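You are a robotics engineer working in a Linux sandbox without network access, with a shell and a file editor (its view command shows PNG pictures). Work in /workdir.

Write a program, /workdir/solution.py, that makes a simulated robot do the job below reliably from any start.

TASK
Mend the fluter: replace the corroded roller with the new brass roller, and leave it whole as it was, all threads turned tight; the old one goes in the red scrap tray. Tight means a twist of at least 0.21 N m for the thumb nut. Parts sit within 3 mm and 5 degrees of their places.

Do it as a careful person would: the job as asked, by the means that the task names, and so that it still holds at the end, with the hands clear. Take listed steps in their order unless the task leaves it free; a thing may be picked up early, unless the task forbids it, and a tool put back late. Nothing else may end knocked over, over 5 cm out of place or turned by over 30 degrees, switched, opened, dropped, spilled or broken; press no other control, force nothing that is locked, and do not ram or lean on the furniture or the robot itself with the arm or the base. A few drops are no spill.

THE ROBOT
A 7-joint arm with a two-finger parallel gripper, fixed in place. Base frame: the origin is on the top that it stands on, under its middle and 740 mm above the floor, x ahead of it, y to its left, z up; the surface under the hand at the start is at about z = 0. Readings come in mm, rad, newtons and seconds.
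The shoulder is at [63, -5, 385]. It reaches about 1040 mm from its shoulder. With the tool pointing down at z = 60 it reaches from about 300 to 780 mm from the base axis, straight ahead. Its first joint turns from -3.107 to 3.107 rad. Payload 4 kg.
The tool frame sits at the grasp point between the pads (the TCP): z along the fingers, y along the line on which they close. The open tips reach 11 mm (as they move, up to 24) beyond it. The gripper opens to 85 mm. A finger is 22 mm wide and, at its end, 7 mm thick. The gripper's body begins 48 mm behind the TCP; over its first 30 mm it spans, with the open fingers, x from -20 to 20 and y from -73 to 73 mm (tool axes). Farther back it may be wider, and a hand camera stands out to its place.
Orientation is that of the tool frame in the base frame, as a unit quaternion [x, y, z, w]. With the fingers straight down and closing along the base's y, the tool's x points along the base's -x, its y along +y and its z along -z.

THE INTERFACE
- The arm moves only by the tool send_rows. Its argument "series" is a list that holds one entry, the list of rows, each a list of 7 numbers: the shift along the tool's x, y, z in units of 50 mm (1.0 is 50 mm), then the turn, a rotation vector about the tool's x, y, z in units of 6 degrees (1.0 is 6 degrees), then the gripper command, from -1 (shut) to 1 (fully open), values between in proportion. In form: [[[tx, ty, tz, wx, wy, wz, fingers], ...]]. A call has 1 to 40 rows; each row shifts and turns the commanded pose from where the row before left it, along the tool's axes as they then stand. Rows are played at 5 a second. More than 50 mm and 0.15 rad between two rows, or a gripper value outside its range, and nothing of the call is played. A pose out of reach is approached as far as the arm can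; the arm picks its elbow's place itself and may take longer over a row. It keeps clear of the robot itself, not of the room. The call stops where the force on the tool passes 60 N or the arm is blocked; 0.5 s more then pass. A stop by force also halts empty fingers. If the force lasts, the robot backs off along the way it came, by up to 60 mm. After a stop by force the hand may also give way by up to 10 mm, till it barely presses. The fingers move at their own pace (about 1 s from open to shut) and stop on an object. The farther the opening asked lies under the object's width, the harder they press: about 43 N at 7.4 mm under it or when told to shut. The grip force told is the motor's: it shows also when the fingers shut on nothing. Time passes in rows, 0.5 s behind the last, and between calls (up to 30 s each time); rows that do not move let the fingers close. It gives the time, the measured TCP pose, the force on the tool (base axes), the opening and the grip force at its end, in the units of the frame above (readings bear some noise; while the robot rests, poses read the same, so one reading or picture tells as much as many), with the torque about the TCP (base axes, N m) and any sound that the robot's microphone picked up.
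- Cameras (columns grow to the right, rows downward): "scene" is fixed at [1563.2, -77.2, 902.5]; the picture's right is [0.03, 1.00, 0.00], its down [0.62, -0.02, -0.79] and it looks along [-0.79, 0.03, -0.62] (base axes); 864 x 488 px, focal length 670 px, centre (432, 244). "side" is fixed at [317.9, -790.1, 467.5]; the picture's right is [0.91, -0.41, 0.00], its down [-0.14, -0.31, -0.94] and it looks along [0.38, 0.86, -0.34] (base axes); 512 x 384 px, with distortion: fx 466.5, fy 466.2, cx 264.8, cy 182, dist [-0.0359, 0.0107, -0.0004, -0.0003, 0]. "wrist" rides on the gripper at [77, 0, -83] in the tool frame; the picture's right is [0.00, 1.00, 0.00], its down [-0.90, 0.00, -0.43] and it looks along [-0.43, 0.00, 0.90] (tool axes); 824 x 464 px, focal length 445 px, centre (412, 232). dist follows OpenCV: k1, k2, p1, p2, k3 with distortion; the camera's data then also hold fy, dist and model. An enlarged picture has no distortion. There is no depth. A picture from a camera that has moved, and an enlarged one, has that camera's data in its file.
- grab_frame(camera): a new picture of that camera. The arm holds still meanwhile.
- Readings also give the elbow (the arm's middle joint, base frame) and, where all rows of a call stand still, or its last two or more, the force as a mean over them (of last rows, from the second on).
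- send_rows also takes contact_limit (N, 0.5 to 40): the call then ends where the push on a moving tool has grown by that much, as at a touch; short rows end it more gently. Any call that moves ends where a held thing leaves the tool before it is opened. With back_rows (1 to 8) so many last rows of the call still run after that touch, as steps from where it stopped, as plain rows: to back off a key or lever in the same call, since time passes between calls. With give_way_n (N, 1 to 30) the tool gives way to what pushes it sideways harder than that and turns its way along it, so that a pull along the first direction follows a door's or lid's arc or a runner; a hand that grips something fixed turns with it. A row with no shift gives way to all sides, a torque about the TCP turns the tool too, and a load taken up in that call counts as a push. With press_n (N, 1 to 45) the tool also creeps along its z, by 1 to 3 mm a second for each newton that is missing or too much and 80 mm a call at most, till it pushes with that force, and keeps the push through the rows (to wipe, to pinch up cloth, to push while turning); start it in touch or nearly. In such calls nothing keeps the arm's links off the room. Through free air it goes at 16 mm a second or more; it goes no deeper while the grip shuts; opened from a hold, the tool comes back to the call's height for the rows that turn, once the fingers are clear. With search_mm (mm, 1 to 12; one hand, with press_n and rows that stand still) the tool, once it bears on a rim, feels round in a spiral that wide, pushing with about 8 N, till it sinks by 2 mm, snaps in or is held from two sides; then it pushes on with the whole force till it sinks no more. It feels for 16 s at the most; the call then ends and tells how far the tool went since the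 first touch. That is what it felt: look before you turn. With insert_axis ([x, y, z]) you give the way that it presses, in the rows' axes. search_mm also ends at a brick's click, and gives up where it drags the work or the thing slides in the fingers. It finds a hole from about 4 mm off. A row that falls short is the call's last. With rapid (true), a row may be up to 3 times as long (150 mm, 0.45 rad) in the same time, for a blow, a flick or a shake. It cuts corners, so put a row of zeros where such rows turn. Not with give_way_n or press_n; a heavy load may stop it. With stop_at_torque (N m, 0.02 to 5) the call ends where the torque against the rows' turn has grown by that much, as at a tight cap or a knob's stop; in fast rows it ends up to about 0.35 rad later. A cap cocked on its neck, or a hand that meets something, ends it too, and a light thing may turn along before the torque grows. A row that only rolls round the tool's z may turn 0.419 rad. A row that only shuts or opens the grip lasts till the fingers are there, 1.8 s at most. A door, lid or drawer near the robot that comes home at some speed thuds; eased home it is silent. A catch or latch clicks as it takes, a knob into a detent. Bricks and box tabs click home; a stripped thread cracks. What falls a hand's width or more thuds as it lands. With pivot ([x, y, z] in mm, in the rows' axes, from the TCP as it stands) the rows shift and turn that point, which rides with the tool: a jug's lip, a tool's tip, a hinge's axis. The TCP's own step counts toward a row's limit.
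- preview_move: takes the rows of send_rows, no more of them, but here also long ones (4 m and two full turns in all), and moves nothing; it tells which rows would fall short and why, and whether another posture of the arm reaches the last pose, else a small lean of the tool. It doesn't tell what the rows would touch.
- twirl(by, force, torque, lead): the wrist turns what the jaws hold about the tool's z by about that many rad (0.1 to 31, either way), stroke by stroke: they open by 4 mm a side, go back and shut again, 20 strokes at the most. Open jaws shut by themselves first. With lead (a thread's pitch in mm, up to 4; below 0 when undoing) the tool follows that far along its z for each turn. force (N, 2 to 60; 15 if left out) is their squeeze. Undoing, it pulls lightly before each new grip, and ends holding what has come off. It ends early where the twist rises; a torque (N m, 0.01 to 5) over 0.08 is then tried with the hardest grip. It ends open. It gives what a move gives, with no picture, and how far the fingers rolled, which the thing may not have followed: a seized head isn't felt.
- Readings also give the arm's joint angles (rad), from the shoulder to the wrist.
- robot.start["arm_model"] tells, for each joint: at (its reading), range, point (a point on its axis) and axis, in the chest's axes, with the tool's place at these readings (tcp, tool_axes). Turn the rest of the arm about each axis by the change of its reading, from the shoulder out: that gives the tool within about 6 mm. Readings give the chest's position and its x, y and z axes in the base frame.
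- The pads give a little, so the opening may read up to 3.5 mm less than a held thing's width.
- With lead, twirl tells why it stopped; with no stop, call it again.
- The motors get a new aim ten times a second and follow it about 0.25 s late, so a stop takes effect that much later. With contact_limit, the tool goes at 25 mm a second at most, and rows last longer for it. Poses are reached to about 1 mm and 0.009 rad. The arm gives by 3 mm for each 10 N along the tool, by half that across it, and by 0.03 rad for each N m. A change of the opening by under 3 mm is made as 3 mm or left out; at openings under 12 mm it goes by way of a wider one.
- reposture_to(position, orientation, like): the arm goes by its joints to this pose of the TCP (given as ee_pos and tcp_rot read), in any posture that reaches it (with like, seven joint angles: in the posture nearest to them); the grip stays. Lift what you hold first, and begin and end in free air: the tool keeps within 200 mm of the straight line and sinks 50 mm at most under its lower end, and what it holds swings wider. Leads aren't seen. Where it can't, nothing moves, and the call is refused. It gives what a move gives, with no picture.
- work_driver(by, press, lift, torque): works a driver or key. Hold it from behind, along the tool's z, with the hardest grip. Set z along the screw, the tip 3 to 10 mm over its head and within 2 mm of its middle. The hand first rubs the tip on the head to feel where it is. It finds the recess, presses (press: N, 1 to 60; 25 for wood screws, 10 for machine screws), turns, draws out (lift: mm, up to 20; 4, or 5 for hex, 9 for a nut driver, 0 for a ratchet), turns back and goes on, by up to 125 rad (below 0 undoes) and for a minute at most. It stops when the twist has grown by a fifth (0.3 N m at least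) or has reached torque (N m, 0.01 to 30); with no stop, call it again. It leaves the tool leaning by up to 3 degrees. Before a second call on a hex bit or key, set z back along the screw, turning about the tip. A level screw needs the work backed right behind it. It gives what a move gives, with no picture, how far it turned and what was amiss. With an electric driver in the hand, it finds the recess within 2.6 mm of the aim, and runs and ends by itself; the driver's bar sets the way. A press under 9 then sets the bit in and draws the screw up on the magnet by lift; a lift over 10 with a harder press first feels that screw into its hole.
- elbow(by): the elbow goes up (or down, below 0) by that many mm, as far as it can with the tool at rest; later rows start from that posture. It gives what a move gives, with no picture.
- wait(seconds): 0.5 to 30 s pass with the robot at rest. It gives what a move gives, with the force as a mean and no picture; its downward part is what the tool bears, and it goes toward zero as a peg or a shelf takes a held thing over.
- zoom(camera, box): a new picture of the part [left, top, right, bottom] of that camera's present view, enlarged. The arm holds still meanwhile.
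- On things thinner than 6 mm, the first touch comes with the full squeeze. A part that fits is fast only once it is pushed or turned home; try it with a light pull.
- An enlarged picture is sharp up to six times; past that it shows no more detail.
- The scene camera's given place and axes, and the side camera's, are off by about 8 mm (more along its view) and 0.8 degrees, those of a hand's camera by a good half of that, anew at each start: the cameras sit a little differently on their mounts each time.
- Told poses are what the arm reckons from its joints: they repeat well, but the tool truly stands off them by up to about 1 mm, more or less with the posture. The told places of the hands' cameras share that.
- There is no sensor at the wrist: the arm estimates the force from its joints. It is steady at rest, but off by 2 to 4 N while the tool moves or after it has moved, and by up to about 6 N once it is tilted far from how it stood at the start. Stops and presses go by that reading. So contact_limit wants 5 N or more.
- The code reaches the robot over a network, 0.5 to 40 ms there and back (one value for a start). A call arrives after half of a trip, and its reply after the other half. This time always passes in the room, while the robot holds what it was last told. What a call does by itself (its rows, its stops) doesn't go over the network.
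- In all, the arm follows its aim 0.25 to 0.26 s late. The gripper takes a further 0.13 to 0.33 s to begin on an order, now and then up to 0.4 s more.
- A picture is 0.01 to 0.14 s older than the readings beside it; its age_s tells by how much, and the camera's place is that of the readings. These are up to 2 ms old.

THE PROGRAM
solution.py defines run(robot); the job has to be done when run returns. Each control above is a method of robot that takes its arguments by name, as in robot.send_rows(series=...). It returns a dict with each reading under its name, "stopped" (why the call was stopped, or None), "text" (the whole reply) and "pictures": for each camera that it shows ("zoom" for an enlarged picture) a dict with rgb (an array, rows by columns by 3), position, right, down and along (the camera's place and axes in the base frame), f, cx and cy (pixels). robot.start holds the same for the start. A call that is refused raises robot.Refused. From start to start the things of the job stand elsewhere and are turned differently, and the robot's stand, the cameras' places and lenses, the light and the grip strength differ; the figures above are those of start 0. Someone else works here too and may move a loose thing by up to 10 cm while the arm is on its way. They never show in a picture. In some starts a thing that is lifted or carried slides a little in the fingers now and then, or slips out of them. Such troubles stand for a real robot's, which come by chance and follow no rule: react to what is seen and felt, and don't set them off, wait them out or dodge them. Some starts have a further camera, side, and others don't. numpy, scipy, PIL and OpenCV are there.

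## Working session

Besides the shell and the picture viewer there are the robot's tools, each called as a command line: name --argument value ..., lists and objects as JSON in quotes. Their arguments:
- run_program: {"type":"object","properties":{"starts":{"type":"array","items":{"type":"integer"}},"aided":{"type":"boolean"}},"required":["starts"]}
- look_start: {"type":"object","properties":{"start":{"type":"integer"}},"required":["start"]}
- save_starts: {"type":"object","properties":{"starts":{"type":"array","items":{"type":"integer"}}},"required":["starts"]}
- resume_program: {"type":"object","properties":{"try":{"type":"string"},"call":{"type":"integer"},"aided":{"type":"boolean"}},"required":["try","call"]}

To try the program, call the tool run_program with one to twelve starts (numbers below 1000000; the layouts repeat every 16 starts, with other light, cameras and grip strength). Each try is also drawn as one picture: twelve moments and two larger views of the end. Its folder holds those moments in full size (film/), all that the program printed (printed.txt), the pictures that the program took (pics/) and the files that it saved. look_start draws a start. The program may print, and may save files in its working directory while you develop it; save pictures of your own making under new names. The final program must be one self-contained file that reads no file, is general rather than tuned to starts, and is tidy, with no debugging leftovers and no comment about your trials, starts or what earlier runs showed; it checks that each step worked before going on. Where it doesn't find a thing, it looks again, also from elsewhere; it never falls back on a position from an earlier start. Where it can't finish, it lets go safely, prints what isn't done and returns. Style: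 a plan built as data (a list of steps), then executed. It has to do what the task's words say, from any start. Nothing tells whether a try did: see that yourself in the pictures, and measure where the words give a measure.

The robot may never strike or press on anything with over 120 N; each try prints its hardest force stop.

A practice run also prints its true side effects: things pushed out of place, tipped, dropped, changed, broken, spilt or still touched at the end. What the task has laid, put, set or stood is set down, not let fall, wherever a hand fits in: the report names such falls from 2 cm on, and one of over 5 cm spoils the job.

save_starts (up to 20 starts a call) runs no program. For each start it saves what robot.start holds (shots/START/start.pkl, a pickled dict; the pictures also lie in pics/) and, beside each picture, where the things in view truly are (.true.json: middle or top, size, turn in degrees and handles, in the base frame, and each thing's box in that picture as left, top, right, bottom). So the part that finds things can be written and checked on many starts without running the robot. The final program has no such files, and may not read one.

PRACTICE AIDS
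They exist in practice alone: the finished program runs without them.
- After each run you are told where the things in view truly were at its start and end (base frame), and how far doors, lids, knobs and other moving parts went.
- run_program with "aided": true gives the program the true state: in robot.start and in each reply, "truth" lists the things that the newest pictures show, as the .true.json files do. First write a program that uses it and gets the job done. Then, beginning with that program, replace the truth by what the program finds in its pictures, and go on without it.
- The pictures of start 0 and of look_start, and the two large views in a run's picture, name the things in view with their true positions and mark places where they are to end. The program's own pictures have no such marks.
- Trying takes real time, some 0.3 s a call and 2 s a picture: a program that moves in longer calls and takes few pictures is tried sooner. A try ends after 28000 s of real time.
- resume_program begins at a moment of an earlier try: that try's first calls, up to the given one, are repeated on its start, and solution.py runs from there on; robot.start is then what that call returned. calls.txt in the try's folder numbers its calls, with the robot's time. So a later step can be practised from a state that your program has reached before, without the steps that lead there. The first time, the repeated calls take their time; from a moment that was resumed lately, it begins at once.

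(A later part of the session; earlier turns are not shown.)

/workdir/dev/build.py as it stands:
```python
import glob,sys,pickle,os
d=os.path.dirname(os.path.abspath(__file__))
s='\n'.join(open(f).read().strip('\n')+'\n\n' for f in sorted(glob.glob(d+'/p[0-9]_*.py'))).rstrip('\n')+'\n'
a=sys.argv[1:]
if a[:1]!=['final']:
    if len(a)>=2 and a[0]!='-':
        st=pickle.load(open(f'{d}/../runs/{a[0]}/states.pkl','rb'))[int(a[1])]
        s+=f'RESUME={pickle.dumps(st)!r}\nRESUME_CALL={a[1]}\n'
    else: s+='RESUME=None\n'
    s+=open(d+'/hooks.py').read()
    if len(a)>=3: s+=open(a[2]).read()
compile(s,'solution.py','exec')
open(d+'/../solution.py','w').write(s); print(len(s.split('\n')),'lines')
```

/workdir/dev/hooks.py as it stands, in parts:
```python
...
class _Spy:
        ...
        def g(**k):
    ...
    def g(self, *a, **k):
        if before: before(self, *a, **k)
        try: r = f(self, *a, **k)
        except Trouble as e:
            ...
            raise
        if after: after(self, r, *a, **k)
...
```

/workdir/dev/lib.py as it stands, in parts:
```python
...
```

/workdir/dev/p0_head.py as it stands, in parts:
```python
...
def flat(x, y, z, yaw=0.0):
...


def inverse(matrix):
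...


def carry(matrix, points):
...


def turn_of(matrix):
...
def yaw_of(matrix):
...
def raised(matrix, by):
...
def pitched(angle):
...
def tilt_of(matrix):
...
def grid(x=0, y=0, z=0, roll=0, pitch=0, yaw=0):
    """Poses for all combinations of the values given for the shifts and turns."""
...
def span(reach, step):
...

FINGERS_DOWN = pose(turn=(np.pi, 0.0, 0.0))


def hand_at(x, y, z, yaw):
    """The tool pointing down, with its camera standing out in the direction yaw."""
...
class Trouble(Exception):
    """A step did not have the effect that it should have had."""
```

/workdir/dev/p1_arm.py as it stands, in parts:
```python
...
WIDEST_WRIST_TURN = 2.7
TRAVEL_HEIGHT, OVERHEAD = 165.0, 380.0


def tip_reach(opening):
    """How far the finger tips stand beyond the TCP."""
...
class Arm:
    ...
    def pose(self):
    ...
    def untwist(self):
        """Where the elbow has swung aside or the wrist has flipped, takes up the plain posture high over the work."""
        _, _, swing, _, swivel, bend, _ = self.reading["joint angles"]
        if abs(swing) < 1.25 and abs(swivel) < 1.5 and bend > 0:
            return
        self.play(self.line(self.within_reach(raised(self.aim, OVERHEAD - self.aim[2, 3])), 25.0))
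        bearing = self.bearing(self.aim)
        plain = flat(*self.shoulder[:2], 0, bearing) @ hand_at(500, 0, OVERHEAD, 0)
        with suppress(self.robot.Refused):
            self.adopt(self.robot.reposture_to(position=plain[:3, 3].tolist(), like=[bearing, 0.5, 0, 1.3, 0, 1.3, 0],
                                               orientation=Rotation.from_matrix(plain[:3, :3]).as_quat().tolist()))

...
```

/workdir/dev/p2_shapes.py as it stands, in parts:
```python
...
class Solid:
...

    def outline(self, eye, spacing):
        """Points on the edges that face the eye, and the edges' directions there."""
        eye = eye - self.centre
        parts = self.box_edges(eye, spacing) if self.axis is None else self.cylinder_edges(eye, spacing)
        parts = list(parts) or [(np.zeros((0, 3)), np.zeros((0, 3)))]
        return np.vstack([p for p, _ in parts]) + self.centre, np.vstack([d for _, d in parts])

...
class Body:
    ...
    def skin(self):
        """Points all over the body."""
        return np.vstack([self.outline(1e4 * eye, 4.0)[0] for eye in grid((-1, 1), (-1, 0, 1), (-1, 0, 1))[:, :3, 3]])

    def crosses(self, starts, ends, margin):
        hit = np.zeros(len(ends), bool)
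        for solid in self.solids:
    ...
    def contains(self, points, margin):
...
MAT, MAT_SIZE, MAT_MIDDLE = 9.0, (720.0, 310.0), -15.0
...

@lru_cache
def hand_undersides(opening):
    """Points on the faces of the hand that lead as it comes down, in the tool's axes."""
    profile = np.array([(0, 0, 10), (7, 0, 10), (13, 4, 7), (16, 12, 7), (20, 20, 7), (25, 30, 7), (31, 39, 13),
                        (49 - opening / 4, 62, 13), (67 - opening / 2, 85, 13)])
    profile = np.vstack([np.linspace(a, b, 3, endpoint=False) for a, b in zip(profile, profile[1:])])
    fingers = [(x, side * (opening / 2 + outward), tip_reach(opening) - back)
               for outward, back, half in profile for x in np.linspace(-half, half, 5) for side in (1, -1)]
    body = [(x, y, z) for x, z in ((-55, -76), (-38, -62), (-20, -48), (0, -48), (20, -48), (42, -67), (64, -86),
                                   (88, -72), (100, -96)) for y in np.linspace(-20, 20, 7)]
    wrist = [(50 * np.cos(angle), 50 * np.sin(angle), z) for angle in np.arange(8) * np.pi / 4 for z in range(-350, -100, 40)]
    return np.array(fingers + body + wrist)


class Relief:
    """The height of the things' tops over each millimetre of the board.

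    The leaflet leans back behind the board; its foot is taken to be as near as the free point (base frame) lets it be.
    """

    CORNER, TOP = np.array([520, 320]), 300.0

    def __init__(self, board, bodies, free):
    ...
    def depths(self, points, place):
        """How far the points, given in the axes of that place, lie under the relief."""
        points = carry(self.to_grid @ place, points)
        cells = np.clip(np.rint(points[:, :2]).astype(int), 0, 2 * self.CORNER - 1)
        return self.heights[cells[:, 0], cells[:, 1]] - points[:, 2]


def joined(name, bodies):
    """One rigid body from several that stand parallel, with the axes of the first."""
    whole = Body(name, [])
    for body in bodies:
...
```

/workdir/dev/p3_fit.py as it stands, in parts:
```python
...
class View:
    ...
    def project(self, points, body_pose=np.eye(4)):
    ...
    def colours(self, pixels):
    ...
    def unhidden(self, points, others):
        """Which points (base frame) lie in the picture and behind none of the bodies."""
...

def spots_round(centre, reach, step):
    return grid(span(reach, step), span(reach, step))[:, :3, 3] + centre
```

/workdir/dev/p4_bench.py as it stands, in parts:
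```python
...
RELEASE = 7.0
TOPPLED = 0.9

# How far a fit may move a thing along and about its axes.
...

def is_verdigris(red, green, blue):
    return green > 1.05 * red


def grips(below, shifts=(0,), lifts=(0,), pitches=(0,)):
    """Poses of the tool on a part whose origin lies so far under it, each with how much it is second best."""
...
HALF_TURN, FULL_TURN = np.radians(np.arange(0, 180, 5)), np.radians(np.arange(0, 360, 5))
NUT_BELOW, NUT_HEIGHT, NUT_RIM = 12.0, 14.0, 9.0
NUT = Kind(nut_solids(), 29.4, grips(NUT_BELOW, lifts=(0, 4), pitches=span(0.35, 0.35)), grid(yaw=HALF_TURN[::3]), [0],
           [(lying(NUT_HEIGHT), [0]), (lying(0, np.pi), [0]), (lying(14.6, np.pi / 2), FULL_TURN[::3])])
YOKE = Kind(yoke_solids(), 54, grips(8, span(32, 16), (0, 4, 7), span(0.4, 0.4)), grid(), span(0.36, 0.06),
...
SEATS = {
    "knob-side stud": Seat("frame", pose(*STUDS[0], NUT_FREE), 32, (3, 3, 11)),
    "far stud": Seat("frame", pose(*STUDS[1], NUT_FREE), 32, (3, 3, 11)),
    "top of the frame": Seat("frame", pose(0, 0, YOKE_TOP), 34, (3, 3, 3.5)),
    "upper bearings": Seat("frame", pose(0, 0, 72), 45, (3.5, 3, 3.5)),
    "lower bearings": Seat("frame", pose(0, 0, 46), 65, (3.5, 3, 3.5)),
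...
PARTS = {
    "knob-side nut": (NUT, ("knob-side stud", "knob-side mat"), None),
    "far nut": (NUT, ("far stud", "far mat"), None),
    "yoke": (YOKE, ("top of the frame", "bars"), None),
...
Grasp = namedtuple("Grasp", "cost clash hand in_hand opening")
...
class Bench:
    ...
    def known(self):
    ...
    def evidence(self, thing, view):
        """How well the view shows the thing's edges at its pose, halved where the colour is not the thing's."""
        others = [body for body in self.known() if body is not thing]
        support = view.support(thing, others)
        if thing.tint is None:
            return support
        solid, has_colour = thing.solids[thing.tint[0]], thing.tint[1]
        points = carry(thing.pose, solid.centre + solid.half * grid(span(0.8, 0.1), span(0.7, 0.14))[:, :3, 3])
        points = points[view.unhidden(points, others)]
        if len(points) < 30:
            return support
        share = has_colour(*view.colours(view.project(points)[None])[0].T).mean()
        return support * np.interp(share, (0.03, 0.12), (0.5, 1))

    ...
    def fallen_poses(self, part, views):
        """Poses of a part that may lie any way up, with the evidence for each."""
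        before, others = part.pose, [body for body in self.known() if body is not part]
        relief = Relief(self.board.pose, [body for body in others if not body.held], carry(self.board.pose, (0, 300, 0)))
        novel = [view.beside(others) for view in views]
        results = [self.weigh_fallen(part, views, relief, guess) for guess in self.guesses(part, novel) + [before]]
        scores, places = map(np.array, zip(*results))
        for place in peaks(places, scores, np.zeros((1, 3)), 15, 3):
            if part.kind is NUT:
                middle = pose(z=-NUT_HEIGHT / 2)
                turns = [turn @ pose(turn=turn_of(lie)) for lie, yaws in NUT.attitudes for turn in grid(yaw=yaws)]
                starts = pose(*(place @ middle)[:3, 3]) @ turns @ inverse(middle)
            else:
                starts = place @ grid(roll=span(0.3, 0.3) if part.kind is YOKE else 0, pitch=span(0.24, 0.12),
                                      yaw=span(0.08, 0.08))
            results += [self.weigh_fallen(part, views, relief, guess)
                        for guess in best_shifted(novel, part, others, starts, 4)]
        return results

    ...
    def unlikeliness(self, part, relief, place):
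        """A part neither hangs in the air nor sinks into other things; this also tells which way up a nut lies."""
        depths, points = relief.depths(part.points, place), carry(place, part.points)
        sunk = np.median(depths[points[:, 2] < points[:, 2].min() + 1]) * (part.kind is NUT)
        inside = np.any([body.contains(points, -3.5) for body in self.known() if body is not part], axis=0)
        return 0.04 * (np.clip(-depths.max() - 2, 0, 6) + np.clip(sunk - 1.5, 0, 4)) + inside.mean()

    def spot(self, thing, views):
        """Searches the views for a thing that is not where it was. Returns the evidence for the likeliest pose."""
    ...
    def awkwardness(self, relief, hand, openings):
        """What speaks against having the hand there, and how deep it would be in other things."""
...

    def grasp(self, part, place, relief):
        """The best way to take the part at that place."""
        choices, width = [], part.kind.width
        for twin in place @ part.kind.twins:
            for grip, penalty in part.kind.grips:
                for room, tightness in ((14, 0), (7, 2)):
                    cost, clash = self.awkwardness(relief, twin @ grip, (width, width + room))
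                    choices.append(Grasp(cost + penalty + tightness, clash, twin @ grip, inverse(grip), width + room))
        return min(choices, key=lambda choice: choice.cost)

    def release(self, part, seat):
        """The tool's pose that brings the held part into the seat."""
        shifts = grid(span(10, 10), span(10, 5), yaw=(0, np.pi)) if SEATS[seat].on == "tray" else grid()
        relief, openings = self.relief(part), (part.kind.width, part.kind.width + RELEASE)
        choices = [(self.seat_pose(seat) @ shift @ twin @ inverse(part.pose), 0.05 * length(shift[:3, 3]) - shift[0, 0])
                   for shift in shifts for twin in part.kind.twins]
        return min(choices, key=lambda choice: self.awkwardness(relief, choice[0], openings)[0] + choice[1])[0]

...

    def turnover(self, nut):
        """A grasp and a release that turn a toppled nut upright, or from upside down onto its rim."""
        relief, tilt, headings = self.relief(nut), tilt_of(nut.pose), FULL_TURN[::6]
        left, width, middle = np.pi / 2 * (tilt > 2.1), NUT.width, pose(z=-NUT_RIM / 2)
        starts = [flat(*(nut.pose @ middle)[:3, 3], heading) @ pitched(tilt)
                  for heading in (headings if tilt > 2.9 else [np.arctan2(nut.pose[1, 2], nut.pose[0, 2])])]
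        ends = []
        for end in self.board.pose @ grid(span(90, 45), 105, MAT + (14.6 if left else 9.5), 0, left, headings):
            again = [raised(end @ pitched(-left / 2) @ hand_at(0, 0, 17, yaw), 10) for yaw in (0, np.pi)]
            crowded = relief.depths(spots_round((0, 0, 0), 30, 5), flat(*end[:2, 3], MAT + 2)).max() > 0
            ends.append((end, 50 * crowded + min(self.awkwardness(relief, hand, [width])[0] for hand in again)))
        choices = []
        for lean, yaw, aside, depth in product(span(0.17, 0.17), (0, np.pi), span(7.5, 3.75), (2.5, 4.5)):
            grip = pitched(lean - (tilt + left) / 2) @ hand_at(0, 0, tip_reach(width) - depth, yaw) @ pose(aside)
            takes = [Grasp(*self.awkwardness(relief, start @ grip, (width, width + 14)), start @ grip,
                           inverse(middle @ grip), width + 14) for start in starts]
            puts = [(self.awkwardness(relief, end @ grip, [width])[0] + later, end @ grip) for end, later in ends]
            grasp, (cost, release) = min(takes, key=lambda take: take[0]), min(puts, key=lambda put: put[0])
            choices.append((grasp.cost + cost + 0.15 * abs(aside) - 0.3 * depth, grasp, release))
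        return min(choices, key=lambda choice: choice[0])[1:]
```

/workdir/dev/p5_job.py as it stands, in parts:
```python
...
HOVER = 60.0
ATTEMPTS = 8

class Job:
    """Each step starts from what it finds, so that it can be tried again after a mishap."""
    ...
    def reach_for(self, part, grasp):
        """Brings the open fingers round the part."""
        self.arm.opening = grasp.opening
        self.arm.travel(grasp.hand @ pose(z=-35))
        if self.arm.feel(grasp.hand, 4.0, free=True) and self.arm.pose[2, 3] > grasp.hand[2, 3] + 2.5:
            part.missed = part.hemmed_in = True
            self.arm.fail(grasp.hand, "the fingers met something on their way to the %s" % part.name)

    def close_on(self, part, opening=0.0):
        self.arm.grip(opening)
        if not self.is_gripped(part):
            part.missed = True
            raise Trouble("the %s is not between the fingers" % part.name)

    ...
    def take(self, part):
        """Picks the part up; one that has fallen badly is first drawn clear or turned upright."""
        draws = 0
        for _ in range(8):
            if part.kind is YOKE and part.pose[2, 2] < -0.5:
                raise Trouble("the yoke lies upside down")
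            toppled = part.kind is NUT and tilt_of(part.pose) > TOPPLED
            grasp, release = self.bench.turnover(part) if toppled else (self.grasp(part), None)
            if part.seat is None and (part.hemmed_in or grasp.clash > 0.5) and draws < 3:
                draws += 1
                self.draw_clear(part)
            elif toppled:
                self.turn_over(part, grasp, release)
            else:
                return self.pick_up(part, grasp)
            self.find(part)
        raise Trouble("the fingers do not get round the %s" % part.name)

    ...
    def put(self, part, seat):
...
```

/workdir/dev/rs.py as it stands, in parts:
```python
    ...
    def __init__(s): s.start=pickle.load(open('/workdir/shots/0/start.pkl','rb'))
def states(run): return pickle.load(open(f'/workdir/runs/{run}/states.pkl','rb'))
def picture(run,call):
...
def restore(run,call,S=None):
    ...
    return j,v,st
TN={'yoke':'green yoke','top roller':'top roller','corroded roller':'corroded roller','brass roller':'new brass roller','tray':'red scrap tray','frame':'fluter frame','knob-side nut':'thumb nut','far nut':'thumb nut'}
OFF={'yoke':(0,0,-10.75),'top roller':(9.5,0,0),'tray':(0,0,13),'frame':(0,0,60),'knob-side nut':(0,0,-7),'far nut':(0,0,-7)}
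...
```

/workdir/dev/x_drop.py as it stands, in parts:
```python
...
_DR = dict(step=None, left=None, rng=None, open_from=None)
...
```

```bash
cd /workdir/dev; cat > /tmp/d2.py <<'E'
import sys; sys.path.insert(0,'/workdir/dev')
from rs import *
import re
preds={'brass':is_brass,'yellow':lambda r,g,b:(r>0.95*g)&(g>0.5*r)&(b<0.7*g),'yellow8':lambda r,g,b:(r>0.95*g)&(g>0.5*r)&(b<0.8*g)}
rows=[]
for run in sorted(os.listdir('/workdir/runs')):
    if not re.match('0(14|20|21)',run) or not os.path.exists(f'/workdir/runs/{run}/states.pkl'): continue
    S=states(run)
    for c in sorted(S)[4::2]:
        try: j,v,st=restore(run,c,S)
        except Exception as e: continue
        if v is None: continue
        b=j.bench
        for t in st['truth'] or []:
            if t['name']!='thumb nut' or 'centre' not in t or t.get('tilt',0)>3: continue
            part=b.named['far nut']
            if any(p.held for p in b.parts): continue
            P=flat(*t['centre'])@pose(z=7); solid=part.solids[0]
            pts=carry(P,solid.centre+solid.half*grid(span(0.8,0.1),span(0.7,0.14))[:,:3,3])
            pts=pts[v.unhidden(pts,[x for x in b.known() if getattr(x,'kind',None) is not NUT])]
            if len(pts)<120: continue
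            col=v.colours(v.project(pts)[None])[0]
            rows.append((run,c,[p(*col.T).mean() for p in preds.values()],np.median(col,axis=0)))
A=np.array([r[2] for r in rows]); print(len(A))
for k,n in enumerate(preds): print(n,np.percentile(A[:,k],[0,1,2,5,10,50]))
for r in sorted(rows,key=lambda r:r[2][1])[:12]: print(r[0],r[1],np.round(r[2],2),r[3])
E
OMP_NUM_THREADS=1 timeout 500 python3 /tmp/d2.py
```

```text
599
brass [0.   0.02 0.02 0.06 0.24 0.98]
yellow [0.01 0.03 0.06 0.22 0.56 0.97]
yellow8 [0.03 0.09 0.12 0.43 0.69 0.97]
021_start9 82 [0.   0.01 0.13] [253.08 253.93 223.06]
014_start2 13 [0.02 0.02 0.06] [254.49 254.51 240.23]
020_start1 14 [0.02 0.02 0.03] [254.26 243.98 224.4 ]
020_start20 14 [0.01 0.02 0.05] [254.7  254.73 254.63]
014_start4 14 [0.02 0.02 0.08] [254.69 254.72 241.01]
014_start13 14 [0.02 0.03 0.04] [254.06 254.06 253.52]
014_start13 300 [0.02 0.03 0.12] [253.47 253.98 242.98]
020_start1 356 [0.02 0.03 0.05] [251.83 238.19 216.45]
014_start6 300 [0.03 0.04 0.12] [254.57 254.55 236.91]
014_start6 14 [0.02 0.04 0.09] [254.52 254.58 237.53]
014_start11 14 [0.03 0.05 0.09] [233.22 232.72 218.95]
020_start15 345 [0.03 0.06 0.12] [248.92 237.62 216.52]
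```

```bash
cd /workdir/dev; python3 - <<'E'
import re
def sub(f,a,b,n=1):
    s=open(f).read(); assert s.count(a)>=1,(f,a); assert n==0 or s.count(a)==n,(f,a,s.count(a)); open(f,'w').write(s.replace(a,b))
sub('p2_shapes.py','''        """Points all over the body."""
        return np.vstack([self.outline(1e4 * eye, 4.0)[0] for eye in grid((-1, 1), (-1, 0, 1), (-1, 0, 1))[:, :3, 3]])
''','''        """Points all over the body."""
        eyes = 1e4 * grid((-1, 1), (-1, 0, 1), (-1, 0, 1))[:, :3, 3]
        return np.vstack([solid.outline(eye, 4.0)[0] for eye in eyes for solid in self.solids
                          if isinstance(solid, Solid)])
''')
sub('p2_shapes.py','''    body = [(x, y, z) for x, z in''','''    fingers += [(x, side * (opening / 2 + outward), tip_reach(opening) - back)
                for outward in (0, 7) for back in range(2, 38, 3) for x in (-11, 11) for side in (1, -1)]
    body = [(x, y, z) for x, z in''')
sub('p2_shapes.py','''    def outline(self, eye, spacing):
        """Points on the edges that face the eye''','''    def core(self):
        """Points all through the solid's inside."""
        return self.centre + self.half * grid(span(0.7, 0.1), span(0.7, 0.14))[:, :3, 3]

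    def outline(self, eye, spacing):
        """Points on the edges that face the eye''')
sub('p4_bench.py','''        points = carry(thing.pose, solid.centre + solid.half * grid(span(0.8, 0.1), span(0.7, 0.14))[:, :3, 3])
''','''        points = carry(thing.pose, solid.core())
''')
sub('p4_bench.py','''def is_verdigris''','''def is_brass_or_glare(red, green, blue):
    return (red > 0.95 * green) & (green > 0.58 * red) & ((blue < 0.7 * green) | (blue > 200))


def is_verdigris''')
sub('p4_bench.py','''"knob-side mat"), None)''','''"knob-side mat"), (0, is_brass_or_glare))''')
sub('p4_bench.py','''"far mat"), None)''','''"far mat"), (0, is_brass_or_glare))''')
sub('p4_bench.py','''        inside = np.any([body.contains(points, -3.5) for body in self.known() if body is not part], axis=0)
        return 0.04 * (np.clip(-depths.max() - 2, 0, 6) + np.clip(sunk - 1.5, 0, 4)) + inside.mean()
''','''        others, core = [body for body in self.known() if body is not part], carry(place, part.solids[0].core())
        inside = sum(np.any([body.contains(some, margin) for body in others], axis=0).mean()
                     for some, margin in ((points, -3.5), (core, -1.0)))
        return 0.04 * (np.clip(-depths.max() - 2, 0, 6) + np.clip(sunk - 1.5, 0, 4)) + inside
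''')
sub('p4_bench.py','''                turns = [turn @ pose(turn=turn_of(lie)) for lie, yaws in NUT.attitudes for turn in grid(yaw=yaws)]
''','''                turns = [np.eye(4), FINGERS_DOWN, *grid(roll=np.pi / 2, yaw=FULL_TURN[::3]),
                         *grid(roll=(0.5, 1.0, 2.1, 2.6), yaw=FULL_TURN[::6])]
''')
E
sed -i "s/^preds=.*/preds={'brass':is_brass,'g':is_brass_or_glare}/" /tmp/d2.py; (OMP_NUM_THREADS=1 timeout 400 python3 /tmp/d2.py > /tmp/d2.out 2>&1 &) ; OMP_NUM_THREADS=1 timeout 500 python3 bench.py '^021_start(18|3)$' 'yoke|far nut'; cat /tmp/d2.out
```

```text
ok   021_start18 far nut          133/2 0.96+ err 0.4 tilt 0/0 at [-44. 104.  16.] 7s
ok   021_start18 yoke             179/2 0.93+ err 1.1 tilt 0/0 at [-234.   -6.   23.] 16s
ok   021_start18 yoke             352/4 0.52- 0.85+ err 0.5 tilt 1/1 at [-150.    0.   35.] 36s
ok   021_start3 yoke             148/2 0.92+ err 0.8 tilt 3/3 at [-183.   -3.   23.] 21s
ok   021_start3 yoke             343/2 0.95+ err 1.1 tilt 0/1 at [ 0.  1. 89.] 20s
ok   021_start3 far nut          435/2 0.87+ err 2.2 tilt 7/12 at [-60. 154.   8.] 7s
ok   021_start3 far nut          456/9 0.92+ err 1.9 tilt 51/49 at [-51.   9. 112.] 8s
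ok   021_start3 far nut          491/6 0.85+ err 1.2 tilt 51/49 at [-51.   9. 112.] 8s
FAIL 021_start3 far nut          522/9 0.31- 0.23- 0.24- 0.39- 0.47- 0.89- err 1.5 tilt 32/49 at [-51.   9. 112.] 48s
ok   021_start3 far nut          557/9 0.87+ err 2.0 tilt 51/49 at [-51.   9. 112.] 7s
ok   021_start3 far nut          592/9 0.85+ err 1.5 tilt 52/49 at [-51.   9. 112.] 8s
ok   021_start3 far nut          627/9 0.87+ err 1.0 tilt 51/49 at [-51.   9. 112.] 6s
FAIL 021_start3 far nut          662/9 0.87- err 0.9 tilt 33/49 at [-51.   9. 112.] 5s
599
brass [0.   0.02 0.02 0.06 0.24 0.98]
g [0.23 0.5  0.62 0.73 0.81 0.94]
021_start17 135 [0.96 0.23] [111.36  63.21  11.11]
020_start1 144 [0.95 0.3 ] [127.16  72.71  15.09]
020_start9 194 [0.36 0.39] [141.4  126.42 116.84]
020_start1 65 [0.01 0.42] [247.2  229.64 181.74]
014_start11 358 [0.05 0.43] [219.12 218.52 189.32]
014_start12 14 [0.07 0.47] [226.91 222.48 187.32]
021_start17 153 [0.98 0.5 ] [149.38  87.06  19.38]
021_start3 190 [0.61 0.52] [122.4   66.13  25.11]
020_start15 151 [0.67 0.55] [149.75  82.04  28.41]
021_start17 421 [0.19 0.59] [242.58 228.57 162.04]
021_start17 467 [0.43 0.61] [241.14 214.42 119.33]
021_start3 507 [0.12 0.62] [217.85 214.46 137.  ]
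```

```bash
cd /workdir/dev; cat > /tmp/sub.py <<'E'
def sub(f,a,b,n=1):
    s=open(f).read(); assert s.count(a)>=1,(f,a); assert n==0 or s.count(a)==n,(f,a,s.count(a)); open(f,'w').write(s.replace(a,b))
def between(f,a,b,new):
    s=open(f).read(); i=s.index(a); k=s.index(b,i) if b else len(s); open(f,'w').write(s[:i]+new+s[k:])
E
python3 - <<'E'
import sys; sys.path.insert(0,'/tmp')
from sub import *
between('p2_shapes.py','@lru_cache','class Relief','''@lru_cache
def hand_undersides(opening):
    """Points on the faces of the hand that lead as it comes in along its axis, in the tool's axes."""
    profile = np.array([(0, 0, 10), (7, 0, 10), (13, 4, 7), (16, 12, 7), (20, 20, 7), (25, 30, 7), (31, 39, 13),
                        (49 - opening / 4, 62, 13), (67 - opening / 2, 85, 13)])
    profile = np.vstack([np.linspace(a, b, 3, endpoint=False) for a, b in zip(profile, profile[1:])])
    finger = [(x, outward, back) for outward, back, half in profile for x in np.linspace(-half, half, 5)]
    finger += product((-11, 11), (0, 7), range(2, 18, 3))
    fingers = [(x, side * (opening / 2 + outward), tip_reach(opening) - back)
               for x, outward, back in finger for side in (1, -1)]
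    body = [(x, y, z) for x, z in ((-55, -76), (-38, -62), (-20, -48), (0, -48), (20, -48), (42, -67), (64, -86),
                                   (88, -72), (100, -96)) for y in np.linspace(-20, 20, 7)]
    wrist = [(50 * np.cos(angle), 50 * np.sin(angle), z)
             for angle in np.arange(16) * np.pi / 8 for z in range(-315, -100, 52)]
    return np.vstack([np.array(fingers + body + wrist) - (0, 0, back) for back in (0, APPROACH / 2, APPROACH)])


''')
sub('p1_arm.py','TRAVEL_HEIGHT, OVERHEAD = 165.0, 380.0\n','TRAVEL_HEIGHT, OVERHEAD = 165.0, 380.0\nAPPROACH = 35.0\n')
sub('p1_arm.py','abs(swing) < 1.25','abs(swing) < 1.35')
sub('p5_job.py','grasp.hand @ pose(z=-35)','grasp.hand @ pose(z=-APPROACH)')
sub('p2_shapes.py','''        return self.heights[cells[:, 0], cells[:, 1]] - points[:, 2]
''','''        return self.heights[cells[:, 0], cells[:, 1]] - points[:, 2]

    def crowds(self, foot, reach):
        """Whether something stands up within that reach of the foot point (base frame)."""
        return self.depths(spots_round((0, 0, 3), reach, 5), pose(*foot)).max() > 0
''')
between('p4_bench.py','    def turnover',None,'''    def turnover(self, nut):
        """A grasp and a release that bring a toppled nut a quarter turn nearer to upright, or first into the open."""
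        relief, tilt, headings = self.relief(nut), tilt_of(nut.pose), FULL_TURN[::6]
        width, middle = NUT.width, nut.pose @ pose(z=-NUT_RIM / 2)
        quarters = round(tilt / QUARTER)
        foot = np.append(middle[:2, 3], carry(nut.pose, nut.points)[:, 2].min())
        if not (nut.hemmed_in or relief.crowds(foot, 25) or abs(tilt - quarters * QUARTER) > 0.3):
            quarters -= 1
        left, height = quarters * QUARTER, (NUT_HEIGHT - NUT_RIM / 2, width / 2, NUT_RIM / 2)[quarters]
        starts = [flat(*middle[:3, 3], heading) @ pitched(tilt)
                  for heading in (headings if tilt > 2.9 else [np.arctan2(nut.pose[1, 2], nut.pose[0, 2])])]
        ends = []
        for end in self.board.pose @ grid(span(90, 45), 105, MAT + height, 0, left, headings):
            again = [raised(end @ pitched(-max(left - QUARTER / 2, 0)) @ hand_at(0, 0, 17, yaw), 10)
                     for yaw in (0, np.pi)]
            ends.append((end, 50 * relief.crowds((*end[:2, 3], MAT), 30)
                         + min(self.awkwardness(relief, hand, [width])[0] for hand in again)))
        leans = [lean for lean in span(0.34, 0.17) if abs(lean) + abs(tilt - left) / 2 < 1]
        choices = []
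        for lean, yaw, aside, depth in product(leans, (0, np.pi), span(7.5, 3.75), (2.5, 4.5)):
            grip = pitched(lean - (tilt + left) / 2) @ hand_at(0, 0, tip_reach(width) - depth, yaw) @ pose(aside)
            takes = [Grasp(*self.awkwardness(relief, start @ grip, (width, width + room)), start @ grip,
                           inverse(pose(z=-NUT_RIM / 2) @ grip), width + room) for start in starts for room in (14, 8)]
            puts = [(self.awkwardness(relief, end @ grip, [width])[0] + later, end @ grip) for end, later in ends]
            grasp = min(takes, key=lambda take: take.cost - 0.2 * take.opening)
            cost, release = min(puts, key=lambda put: put[0])
            choices.append((grasp.cost + cost + 0.15 * abs(aside) - 0.3 * depth, grasp, release))
        return min(choices, key=lambda choice: choice[0])[1:]
''')
sub('p4_bench.py','TOPPLED = 0.9\n','TOPPLED, QUARTER = 0.9, np.pi / 2\n')
sub('p5_job.py','''            if part.seat is None and (part.hemmed_in or grasp.clash > 0.5) and draws < 3:''','''            if part.seat is None and (grasp.clash > 0.5 or part.hemmed_in and not toppled) and draws < 3:''')
sub('p5_job.py','''                raise Trouble("the yoke lies upside down")''','''                part.missed = True
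                raise Trouble("the yoke lies upside down")''')
sub('p5_job.py','ATTEMPTS = 8','ATTEMPTS = 12')
# spots_round belongs with the poses
s=open('p3_fit.py').read(); i=s.index('def spots_round'); t=s[i:]; open('p3_fit.py','w').write(s[:i].rstrip()+'\n')
sub('p0_head.py','FINGERS_DOWN =',t.rstrip()+'\n\n\nFINGERS_DOWN =')
E
cat > /tmp/d3.py <<'E'
import sys; sys.path.insert(0,'/workdir/dev')
from rs import *
import time
def loc(b,m):
    m=inverse(b.board.pose)@m; return np.round([*m[:3,3],np.degrees(yaw_of(m)),np.degrees(np.pi-tilt_of(m))])
for run,c0,c1,name in (('021_start14',146,149,'far nut'),('021_start14',269,272,'far nut'),('021_start23',305,308,'knob-side nut'),('021_start17',336,339,'knob-side nut'),('021_start17',376,379,'knob-side nut'),('021_start9',58,61,'knob-side nut'),('021_start9',79,82,'knob-side nut'),('021_start3',456,459,'far nut')):
    S=states(run); j,v0,st=restore(run,c0,S); b=j.bench; part=b.named[name]
    cs=[c for c in sorted(S) if c>c0]; v1=restore(run,cs[0],S)[1]
    e=b.spot(part,[v0,v1]); part.hemmed_in=False; t0=time.time()
    if tilt_of(part.pose)>TOPPLED: g,r=b.turnover(part)
    else: g=j.grasp(part); r=g.hand
    print(run,c0,'%.2f'%e,loc(b,part.pose),'cost %.1f clash %.1f'%g[:2],'open',g.opening,'hand',loc(b,g.hand),'rel',loc(b,r),'nut after',loc(b,r@g.in_hand),np.round(g.in_hand[:3,3],1),'%.1fs'%(time.time()-t0))
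E
OMP_NUM_THREADS=1 python3 /tmp/d3.py
```

```text
021_start14 146 0.99 [-63. 154.   1. -45.   0.] cost 15.4 clash 4.1 open 43.4 hand [-63. 154.  27. -75.   0.] rel [-45. 105.  34.  -0.   0.] nut after [-45. 105.   9. 180.   0.] [ 0.  -0.  25.3] 1.2s
021_start14 269 0.99 [-87. 154.   2. -45.   0.] cost 14.0 clash 3.6 open 43.4 hand [-87. 154.  27. -75.   0.] rel [-45. 105.  34.  -0.   0.] nut after [-45. 105.   9. 180.   0.] [ 0.  -0.  25.3] 1.3s
021_start23 305 0.95 [ 58.  66.  10. 135.   0.] cost 0.1 clash -3.4 open 43.4 hand [ 57.  70.  36. -75.   0.] rel [ 86. 105.  34.  -0.   0.] nut after [ 90. 105.   9.  -0.   0.] [ 3.7 -0.  25.3] 1.3s
021_start17 336 0.99 [ 5. 84. 10. 90.  0.] cost 7.3 clash 0.6 open 43.4 hand [12. 89. 33. 30. 35.] rel [ 26. 105.  33.  -0.  55.] nut after [ 50. 105.  24.   0.  90.] [ 6.3 -0.  24.5] 0.8s
021_start17 376 0.88 [ 49. 106.  24.  91.  90.] cost 2.4 clash -3.5 open 43.4 hand [ 59. 106.  37.   1.  35.] rel [ 77. 105.  32.   0.  55.] nut after [ 90. 105.  23.   0. 180.] [-0.1 -0.  16.3] 0.6s
021_start9 58 0.91 [57. 97. 10. 45.  0.] cost 2.9 clash -2.3 open 43.4 hand [ 47.  99.  35. 165.  45.] rel [-70. 105.  33. 180.  45.] nut after [-95. 105.  24. 172.  90.] [10.7 -0.  24. ] 0.8s
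021_start9 79 0.84 [-95. 104.  25. -26.  90.] cost 2.4 clash -4.5 open 43.4 hand [-105.  104.   38. -179.   35.] rel [-77. 105.  32. 180.  55.] nut after [-90. 105.  23. 180. 180.] [-0.1 -0.  16.3] 0.6s
021_start3 456 0.92 [-49.   3. 118.  19. 129.] cost 3.3 clash -3.2 open 43.4 hand [-46.  -5. 126. -75.  51.] rel [-46.  -5. 126. -75.  51.] nut after [-49.   3. 118. 105. 129.] [ 0. -0. 12.] 0.1s
```

```bash
cd /workdir/dev; python3 - <<'E'
import sys; sys.path.insert(0,'/tmp')
from sub import *
between('p4_bench.py','    def turnover',None,'''    def turnover(self, nut):
        """A grasp and a release that bring a toppled nut a quarter turn nearer to upright, or first into the open."""
        relief, tilt = self.relief(nut), tilt_of(nut.pose)
        quarters, points = round(tilt / QUARTER), carry(nut.pose, nut.points)
        foot = np.append(points[:, :2].mean(axis=0), points[:, 2].min())
        if not (nut.hemmed_in or relief.crowds(foot, 25) or abs(tilt - quarters * QUARTER) > 0.3):
            grasp, release = self.transfer(nut, quarters - 1, relief)
            if grasp.clash < 0:
                return grasp, release
        return self.transfer(nut, quarters, relief)

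    def transfer(self, nut, quarters, relief):
        """A grasp and a release that leave the nut in the open, so many quarter turns from upright."""
        tilt, left, width, middle = tilt_of(nut.pose), quarters * QUARTER, NUT.width, pose(z=-NUT_RIM / 2)
        height = MAT + (NUT_HEIGHT - NUT_RIM / 2, width / 2, NUT_RIM / 2)[quarters]
        headings = yaw_of(self.board.pose) + FULL_TURN[::3] if tilt > 2.9 else [np.arctan2(*nut.pose[1::-1, 2])]
        starts = [flat(*(nut.pose @ middle)[:3, 3], heading) @ pitched(tilt) for heading in headings]
        ends = []
        for end in self.board.pose @ grid(span(90, 45), 105, height, 0, left, FULL_TURN[::6]):
            again = [raised(end @ pitched(-max(left - QUARTER / 2, 0)) @ hand_at(0, 0, 17, yaw), 10)
                     for yaw in (0, np.pi)]
            ends.append((end, 50 * relief.crowds((*end[:2, 3], MAT), 30)
                         + min(self.awkwardness(relief, hand, [width])[0] for hand in again)))
        leans = [lean for lean in span(0.34, 0.17) if abs(lean) + abs(tilt - left) / 2 < 1]
        choices = []
        for lean, yaw, aside, depth in product(leans, (0, np.pi), span(7.5, 3.75), (2.5, 4.5)):
            grip = pitched(lean - (tilt + left) / 2) @ hand_at(0, 0, tip_reach(width) - depth, yaw) @ pose(aside)
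            takes = [self.rate(relief, start @ grip, inverse(middle @ grip), width) for start in starts]
            puts = [(self.awkwardness(relief, end @ grip, [width])[0] + later, end @ grip) for end, later in ends]
            grasp, (cost, release) = min(takes, key=lambda take: take.cost), min(puts, key=lambda put: put[0])
            choices.append((grasp.cost + cost + 0.15 * abs(aside) - 0.3 * depth, grasp, release))
        return min(choices, key=lambda choice: choice[0])[1:]
''')
between('p4_bench.py','    def grasp(self, part, place, relief)','    def release','''    def rate(self, relief, hand, in_hand, width, penalty=0.0):
        """The grasp with the hand there; the fingers open less where there is little room."""
        choices = []
        for room, tightness in ((14, 0), (7, 2)):
            cost, clash = self.awkwardness(relief, hand, (width, width + room))
            choices.append(Grasp(cost + penalty + tightness, clash, hand, in_hand, width + room))
            if clash < -1:
                break
        return min(choices, key=lambda choice: choice.cost)

    def grasp(self, part, place, relief):
        """The best way to take the part at that place; a nut on its stud is gripped only squarely."""
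        on_stud = part.kind is NUT and part.seat is not None and SEATS[part.seat].on == "frame"
        return min((self.rate(relief, twin @ grip, inverse(grip), part.kind.width, penalty)
                    for twin in place @ part.kind.twins for grip, penalty in part.kind.grips
                    if not (on_stud and penalty)), key=lambda choice: choice.cost)

''')
sub('p4_bench.py','grips(NUT_BELOW, lifts=(0, 4), pitches=span(0.35, 0.35)), grid(yaw=HALF_TURN[::3]), [0],\n           [(','grips(NUT_BELOW, span(5, 5), (0, 4), span(0.35, 0.35)), grid(yaw=HALF_TURN[::2]), [0],\n           [(')
E
OMP_NUM_THREADS=1 python3 /tmp/d3.py
```

```text
021_start14 146 0.99 [-63. 154.   1. -45.   0.] cost 0.2 clash -3.2 open 43.4 hand [-63. 154.  27. -90.   0.] rel [-45. 105.  34.  -0.   0.] nut after [-45. 105.   9. 180.   0.] [ 0.  -0.  25.3] 1.7s
021_start14 269 0.99 [-87. 154.   2. -45.   0.] cost 0.2 clash -3.6 open 43.4 hand [-87. 154.  27. -90.   0.] rel [-45. 105.  34.  -0.   0.] nut after [-45. 105.   9. 180.   0.] [ 0.  -0.  25.3] 1.7s
021_start23 305 0.95 [ 58.  66.  10. 135.   0.] cost 0.1 clash -3.4 open 43.4 hand [ 57.  70.  36. -75.   0.] rel [ 86. 105.  34.  -0.   0.] nut after [ 90. 105.   9.  -0.   0.] [ 3.7 -0.  25.3] 1.6s
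021_start17 336 0.99 [ 5. 84. 10. 90.  0.] cost 4.1 clash -1.5 open 43.4 hand [  17.   87.   32. -165.   55.] rel [108. 105.  36.  -0.  35.] nut after [  86.  105.   24. -180.   90.] [-11.2  -0.   23.4] 1.0s
021_start17 376 0.88 [ 49. 106.  24.  91.  90.] cost 2.4 clash -3.5 open 43.4 hand [ 59. 106.  37.   1.  35.] rel [ 77. 105.  32.   0.  55.] nut after [ 90. 105.  23.   0. 180.] [-0.1 -0.  16.3] 0.5s
021_start9 58 0.91 [57. 97. 10. 45.  0.] cost 2.9 clash -2.3 open 43.4 hand [ 47.  97.  35. 180.  45.] rel [-70. 105.  33. 180.  45.] nut after [-95. 105.  24. 172.  90.] [10.7 -0.  24. ] 1.0s
021_start9 79 0.84 [-95. 104.  25. -26.  90.] cost 2.4 clash -4.5 open 43.4 hand [-105.  104.   38. -179.   35.] rel [-77. 105.  32. 180.  55.] nut after [-90. 105.  23. 180. 180.] [-0.1 -0.  16.3] 0.5s
021_start3 456 0.92 [-49.   3. 118.  19. 129.] cost 3.3 clash -3.2 open 43.4 hand [-46.  -5. 126. -75.  51.] rel [-46.  -5. 126. -75.  51.] nut after [-49.   3. 118. 105. 129.] [ 0. -0. 12.] 0.2s
```

```bash
cd /workdir/dev; sed -i 's/^SEED = .*/SEED = 2/; s/^CHANCE = .*/CHANCE = 0.5/' x_drop.py; cat >> x_drop.py <<'E'
# a wrong belief about the tray, as if it had been moved
_att2 = Job.attempt
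def _tray_attempt(self, action, *things):
    if things == ("corroded roller", "scrap tray") and action.__name__ == 'move':
        a = _DR['rng'].uniform(0, 6.28); self.bench.tray.pose = pose(80 * np.cos(a), 80 * np.sin(a)) @ self.bench.tray.pose
    return _att2(self, action, *things)
Job.attempt = _tray_attempt
E
python3 build.py - - x_drop.py
```

```text
1820 lines
```

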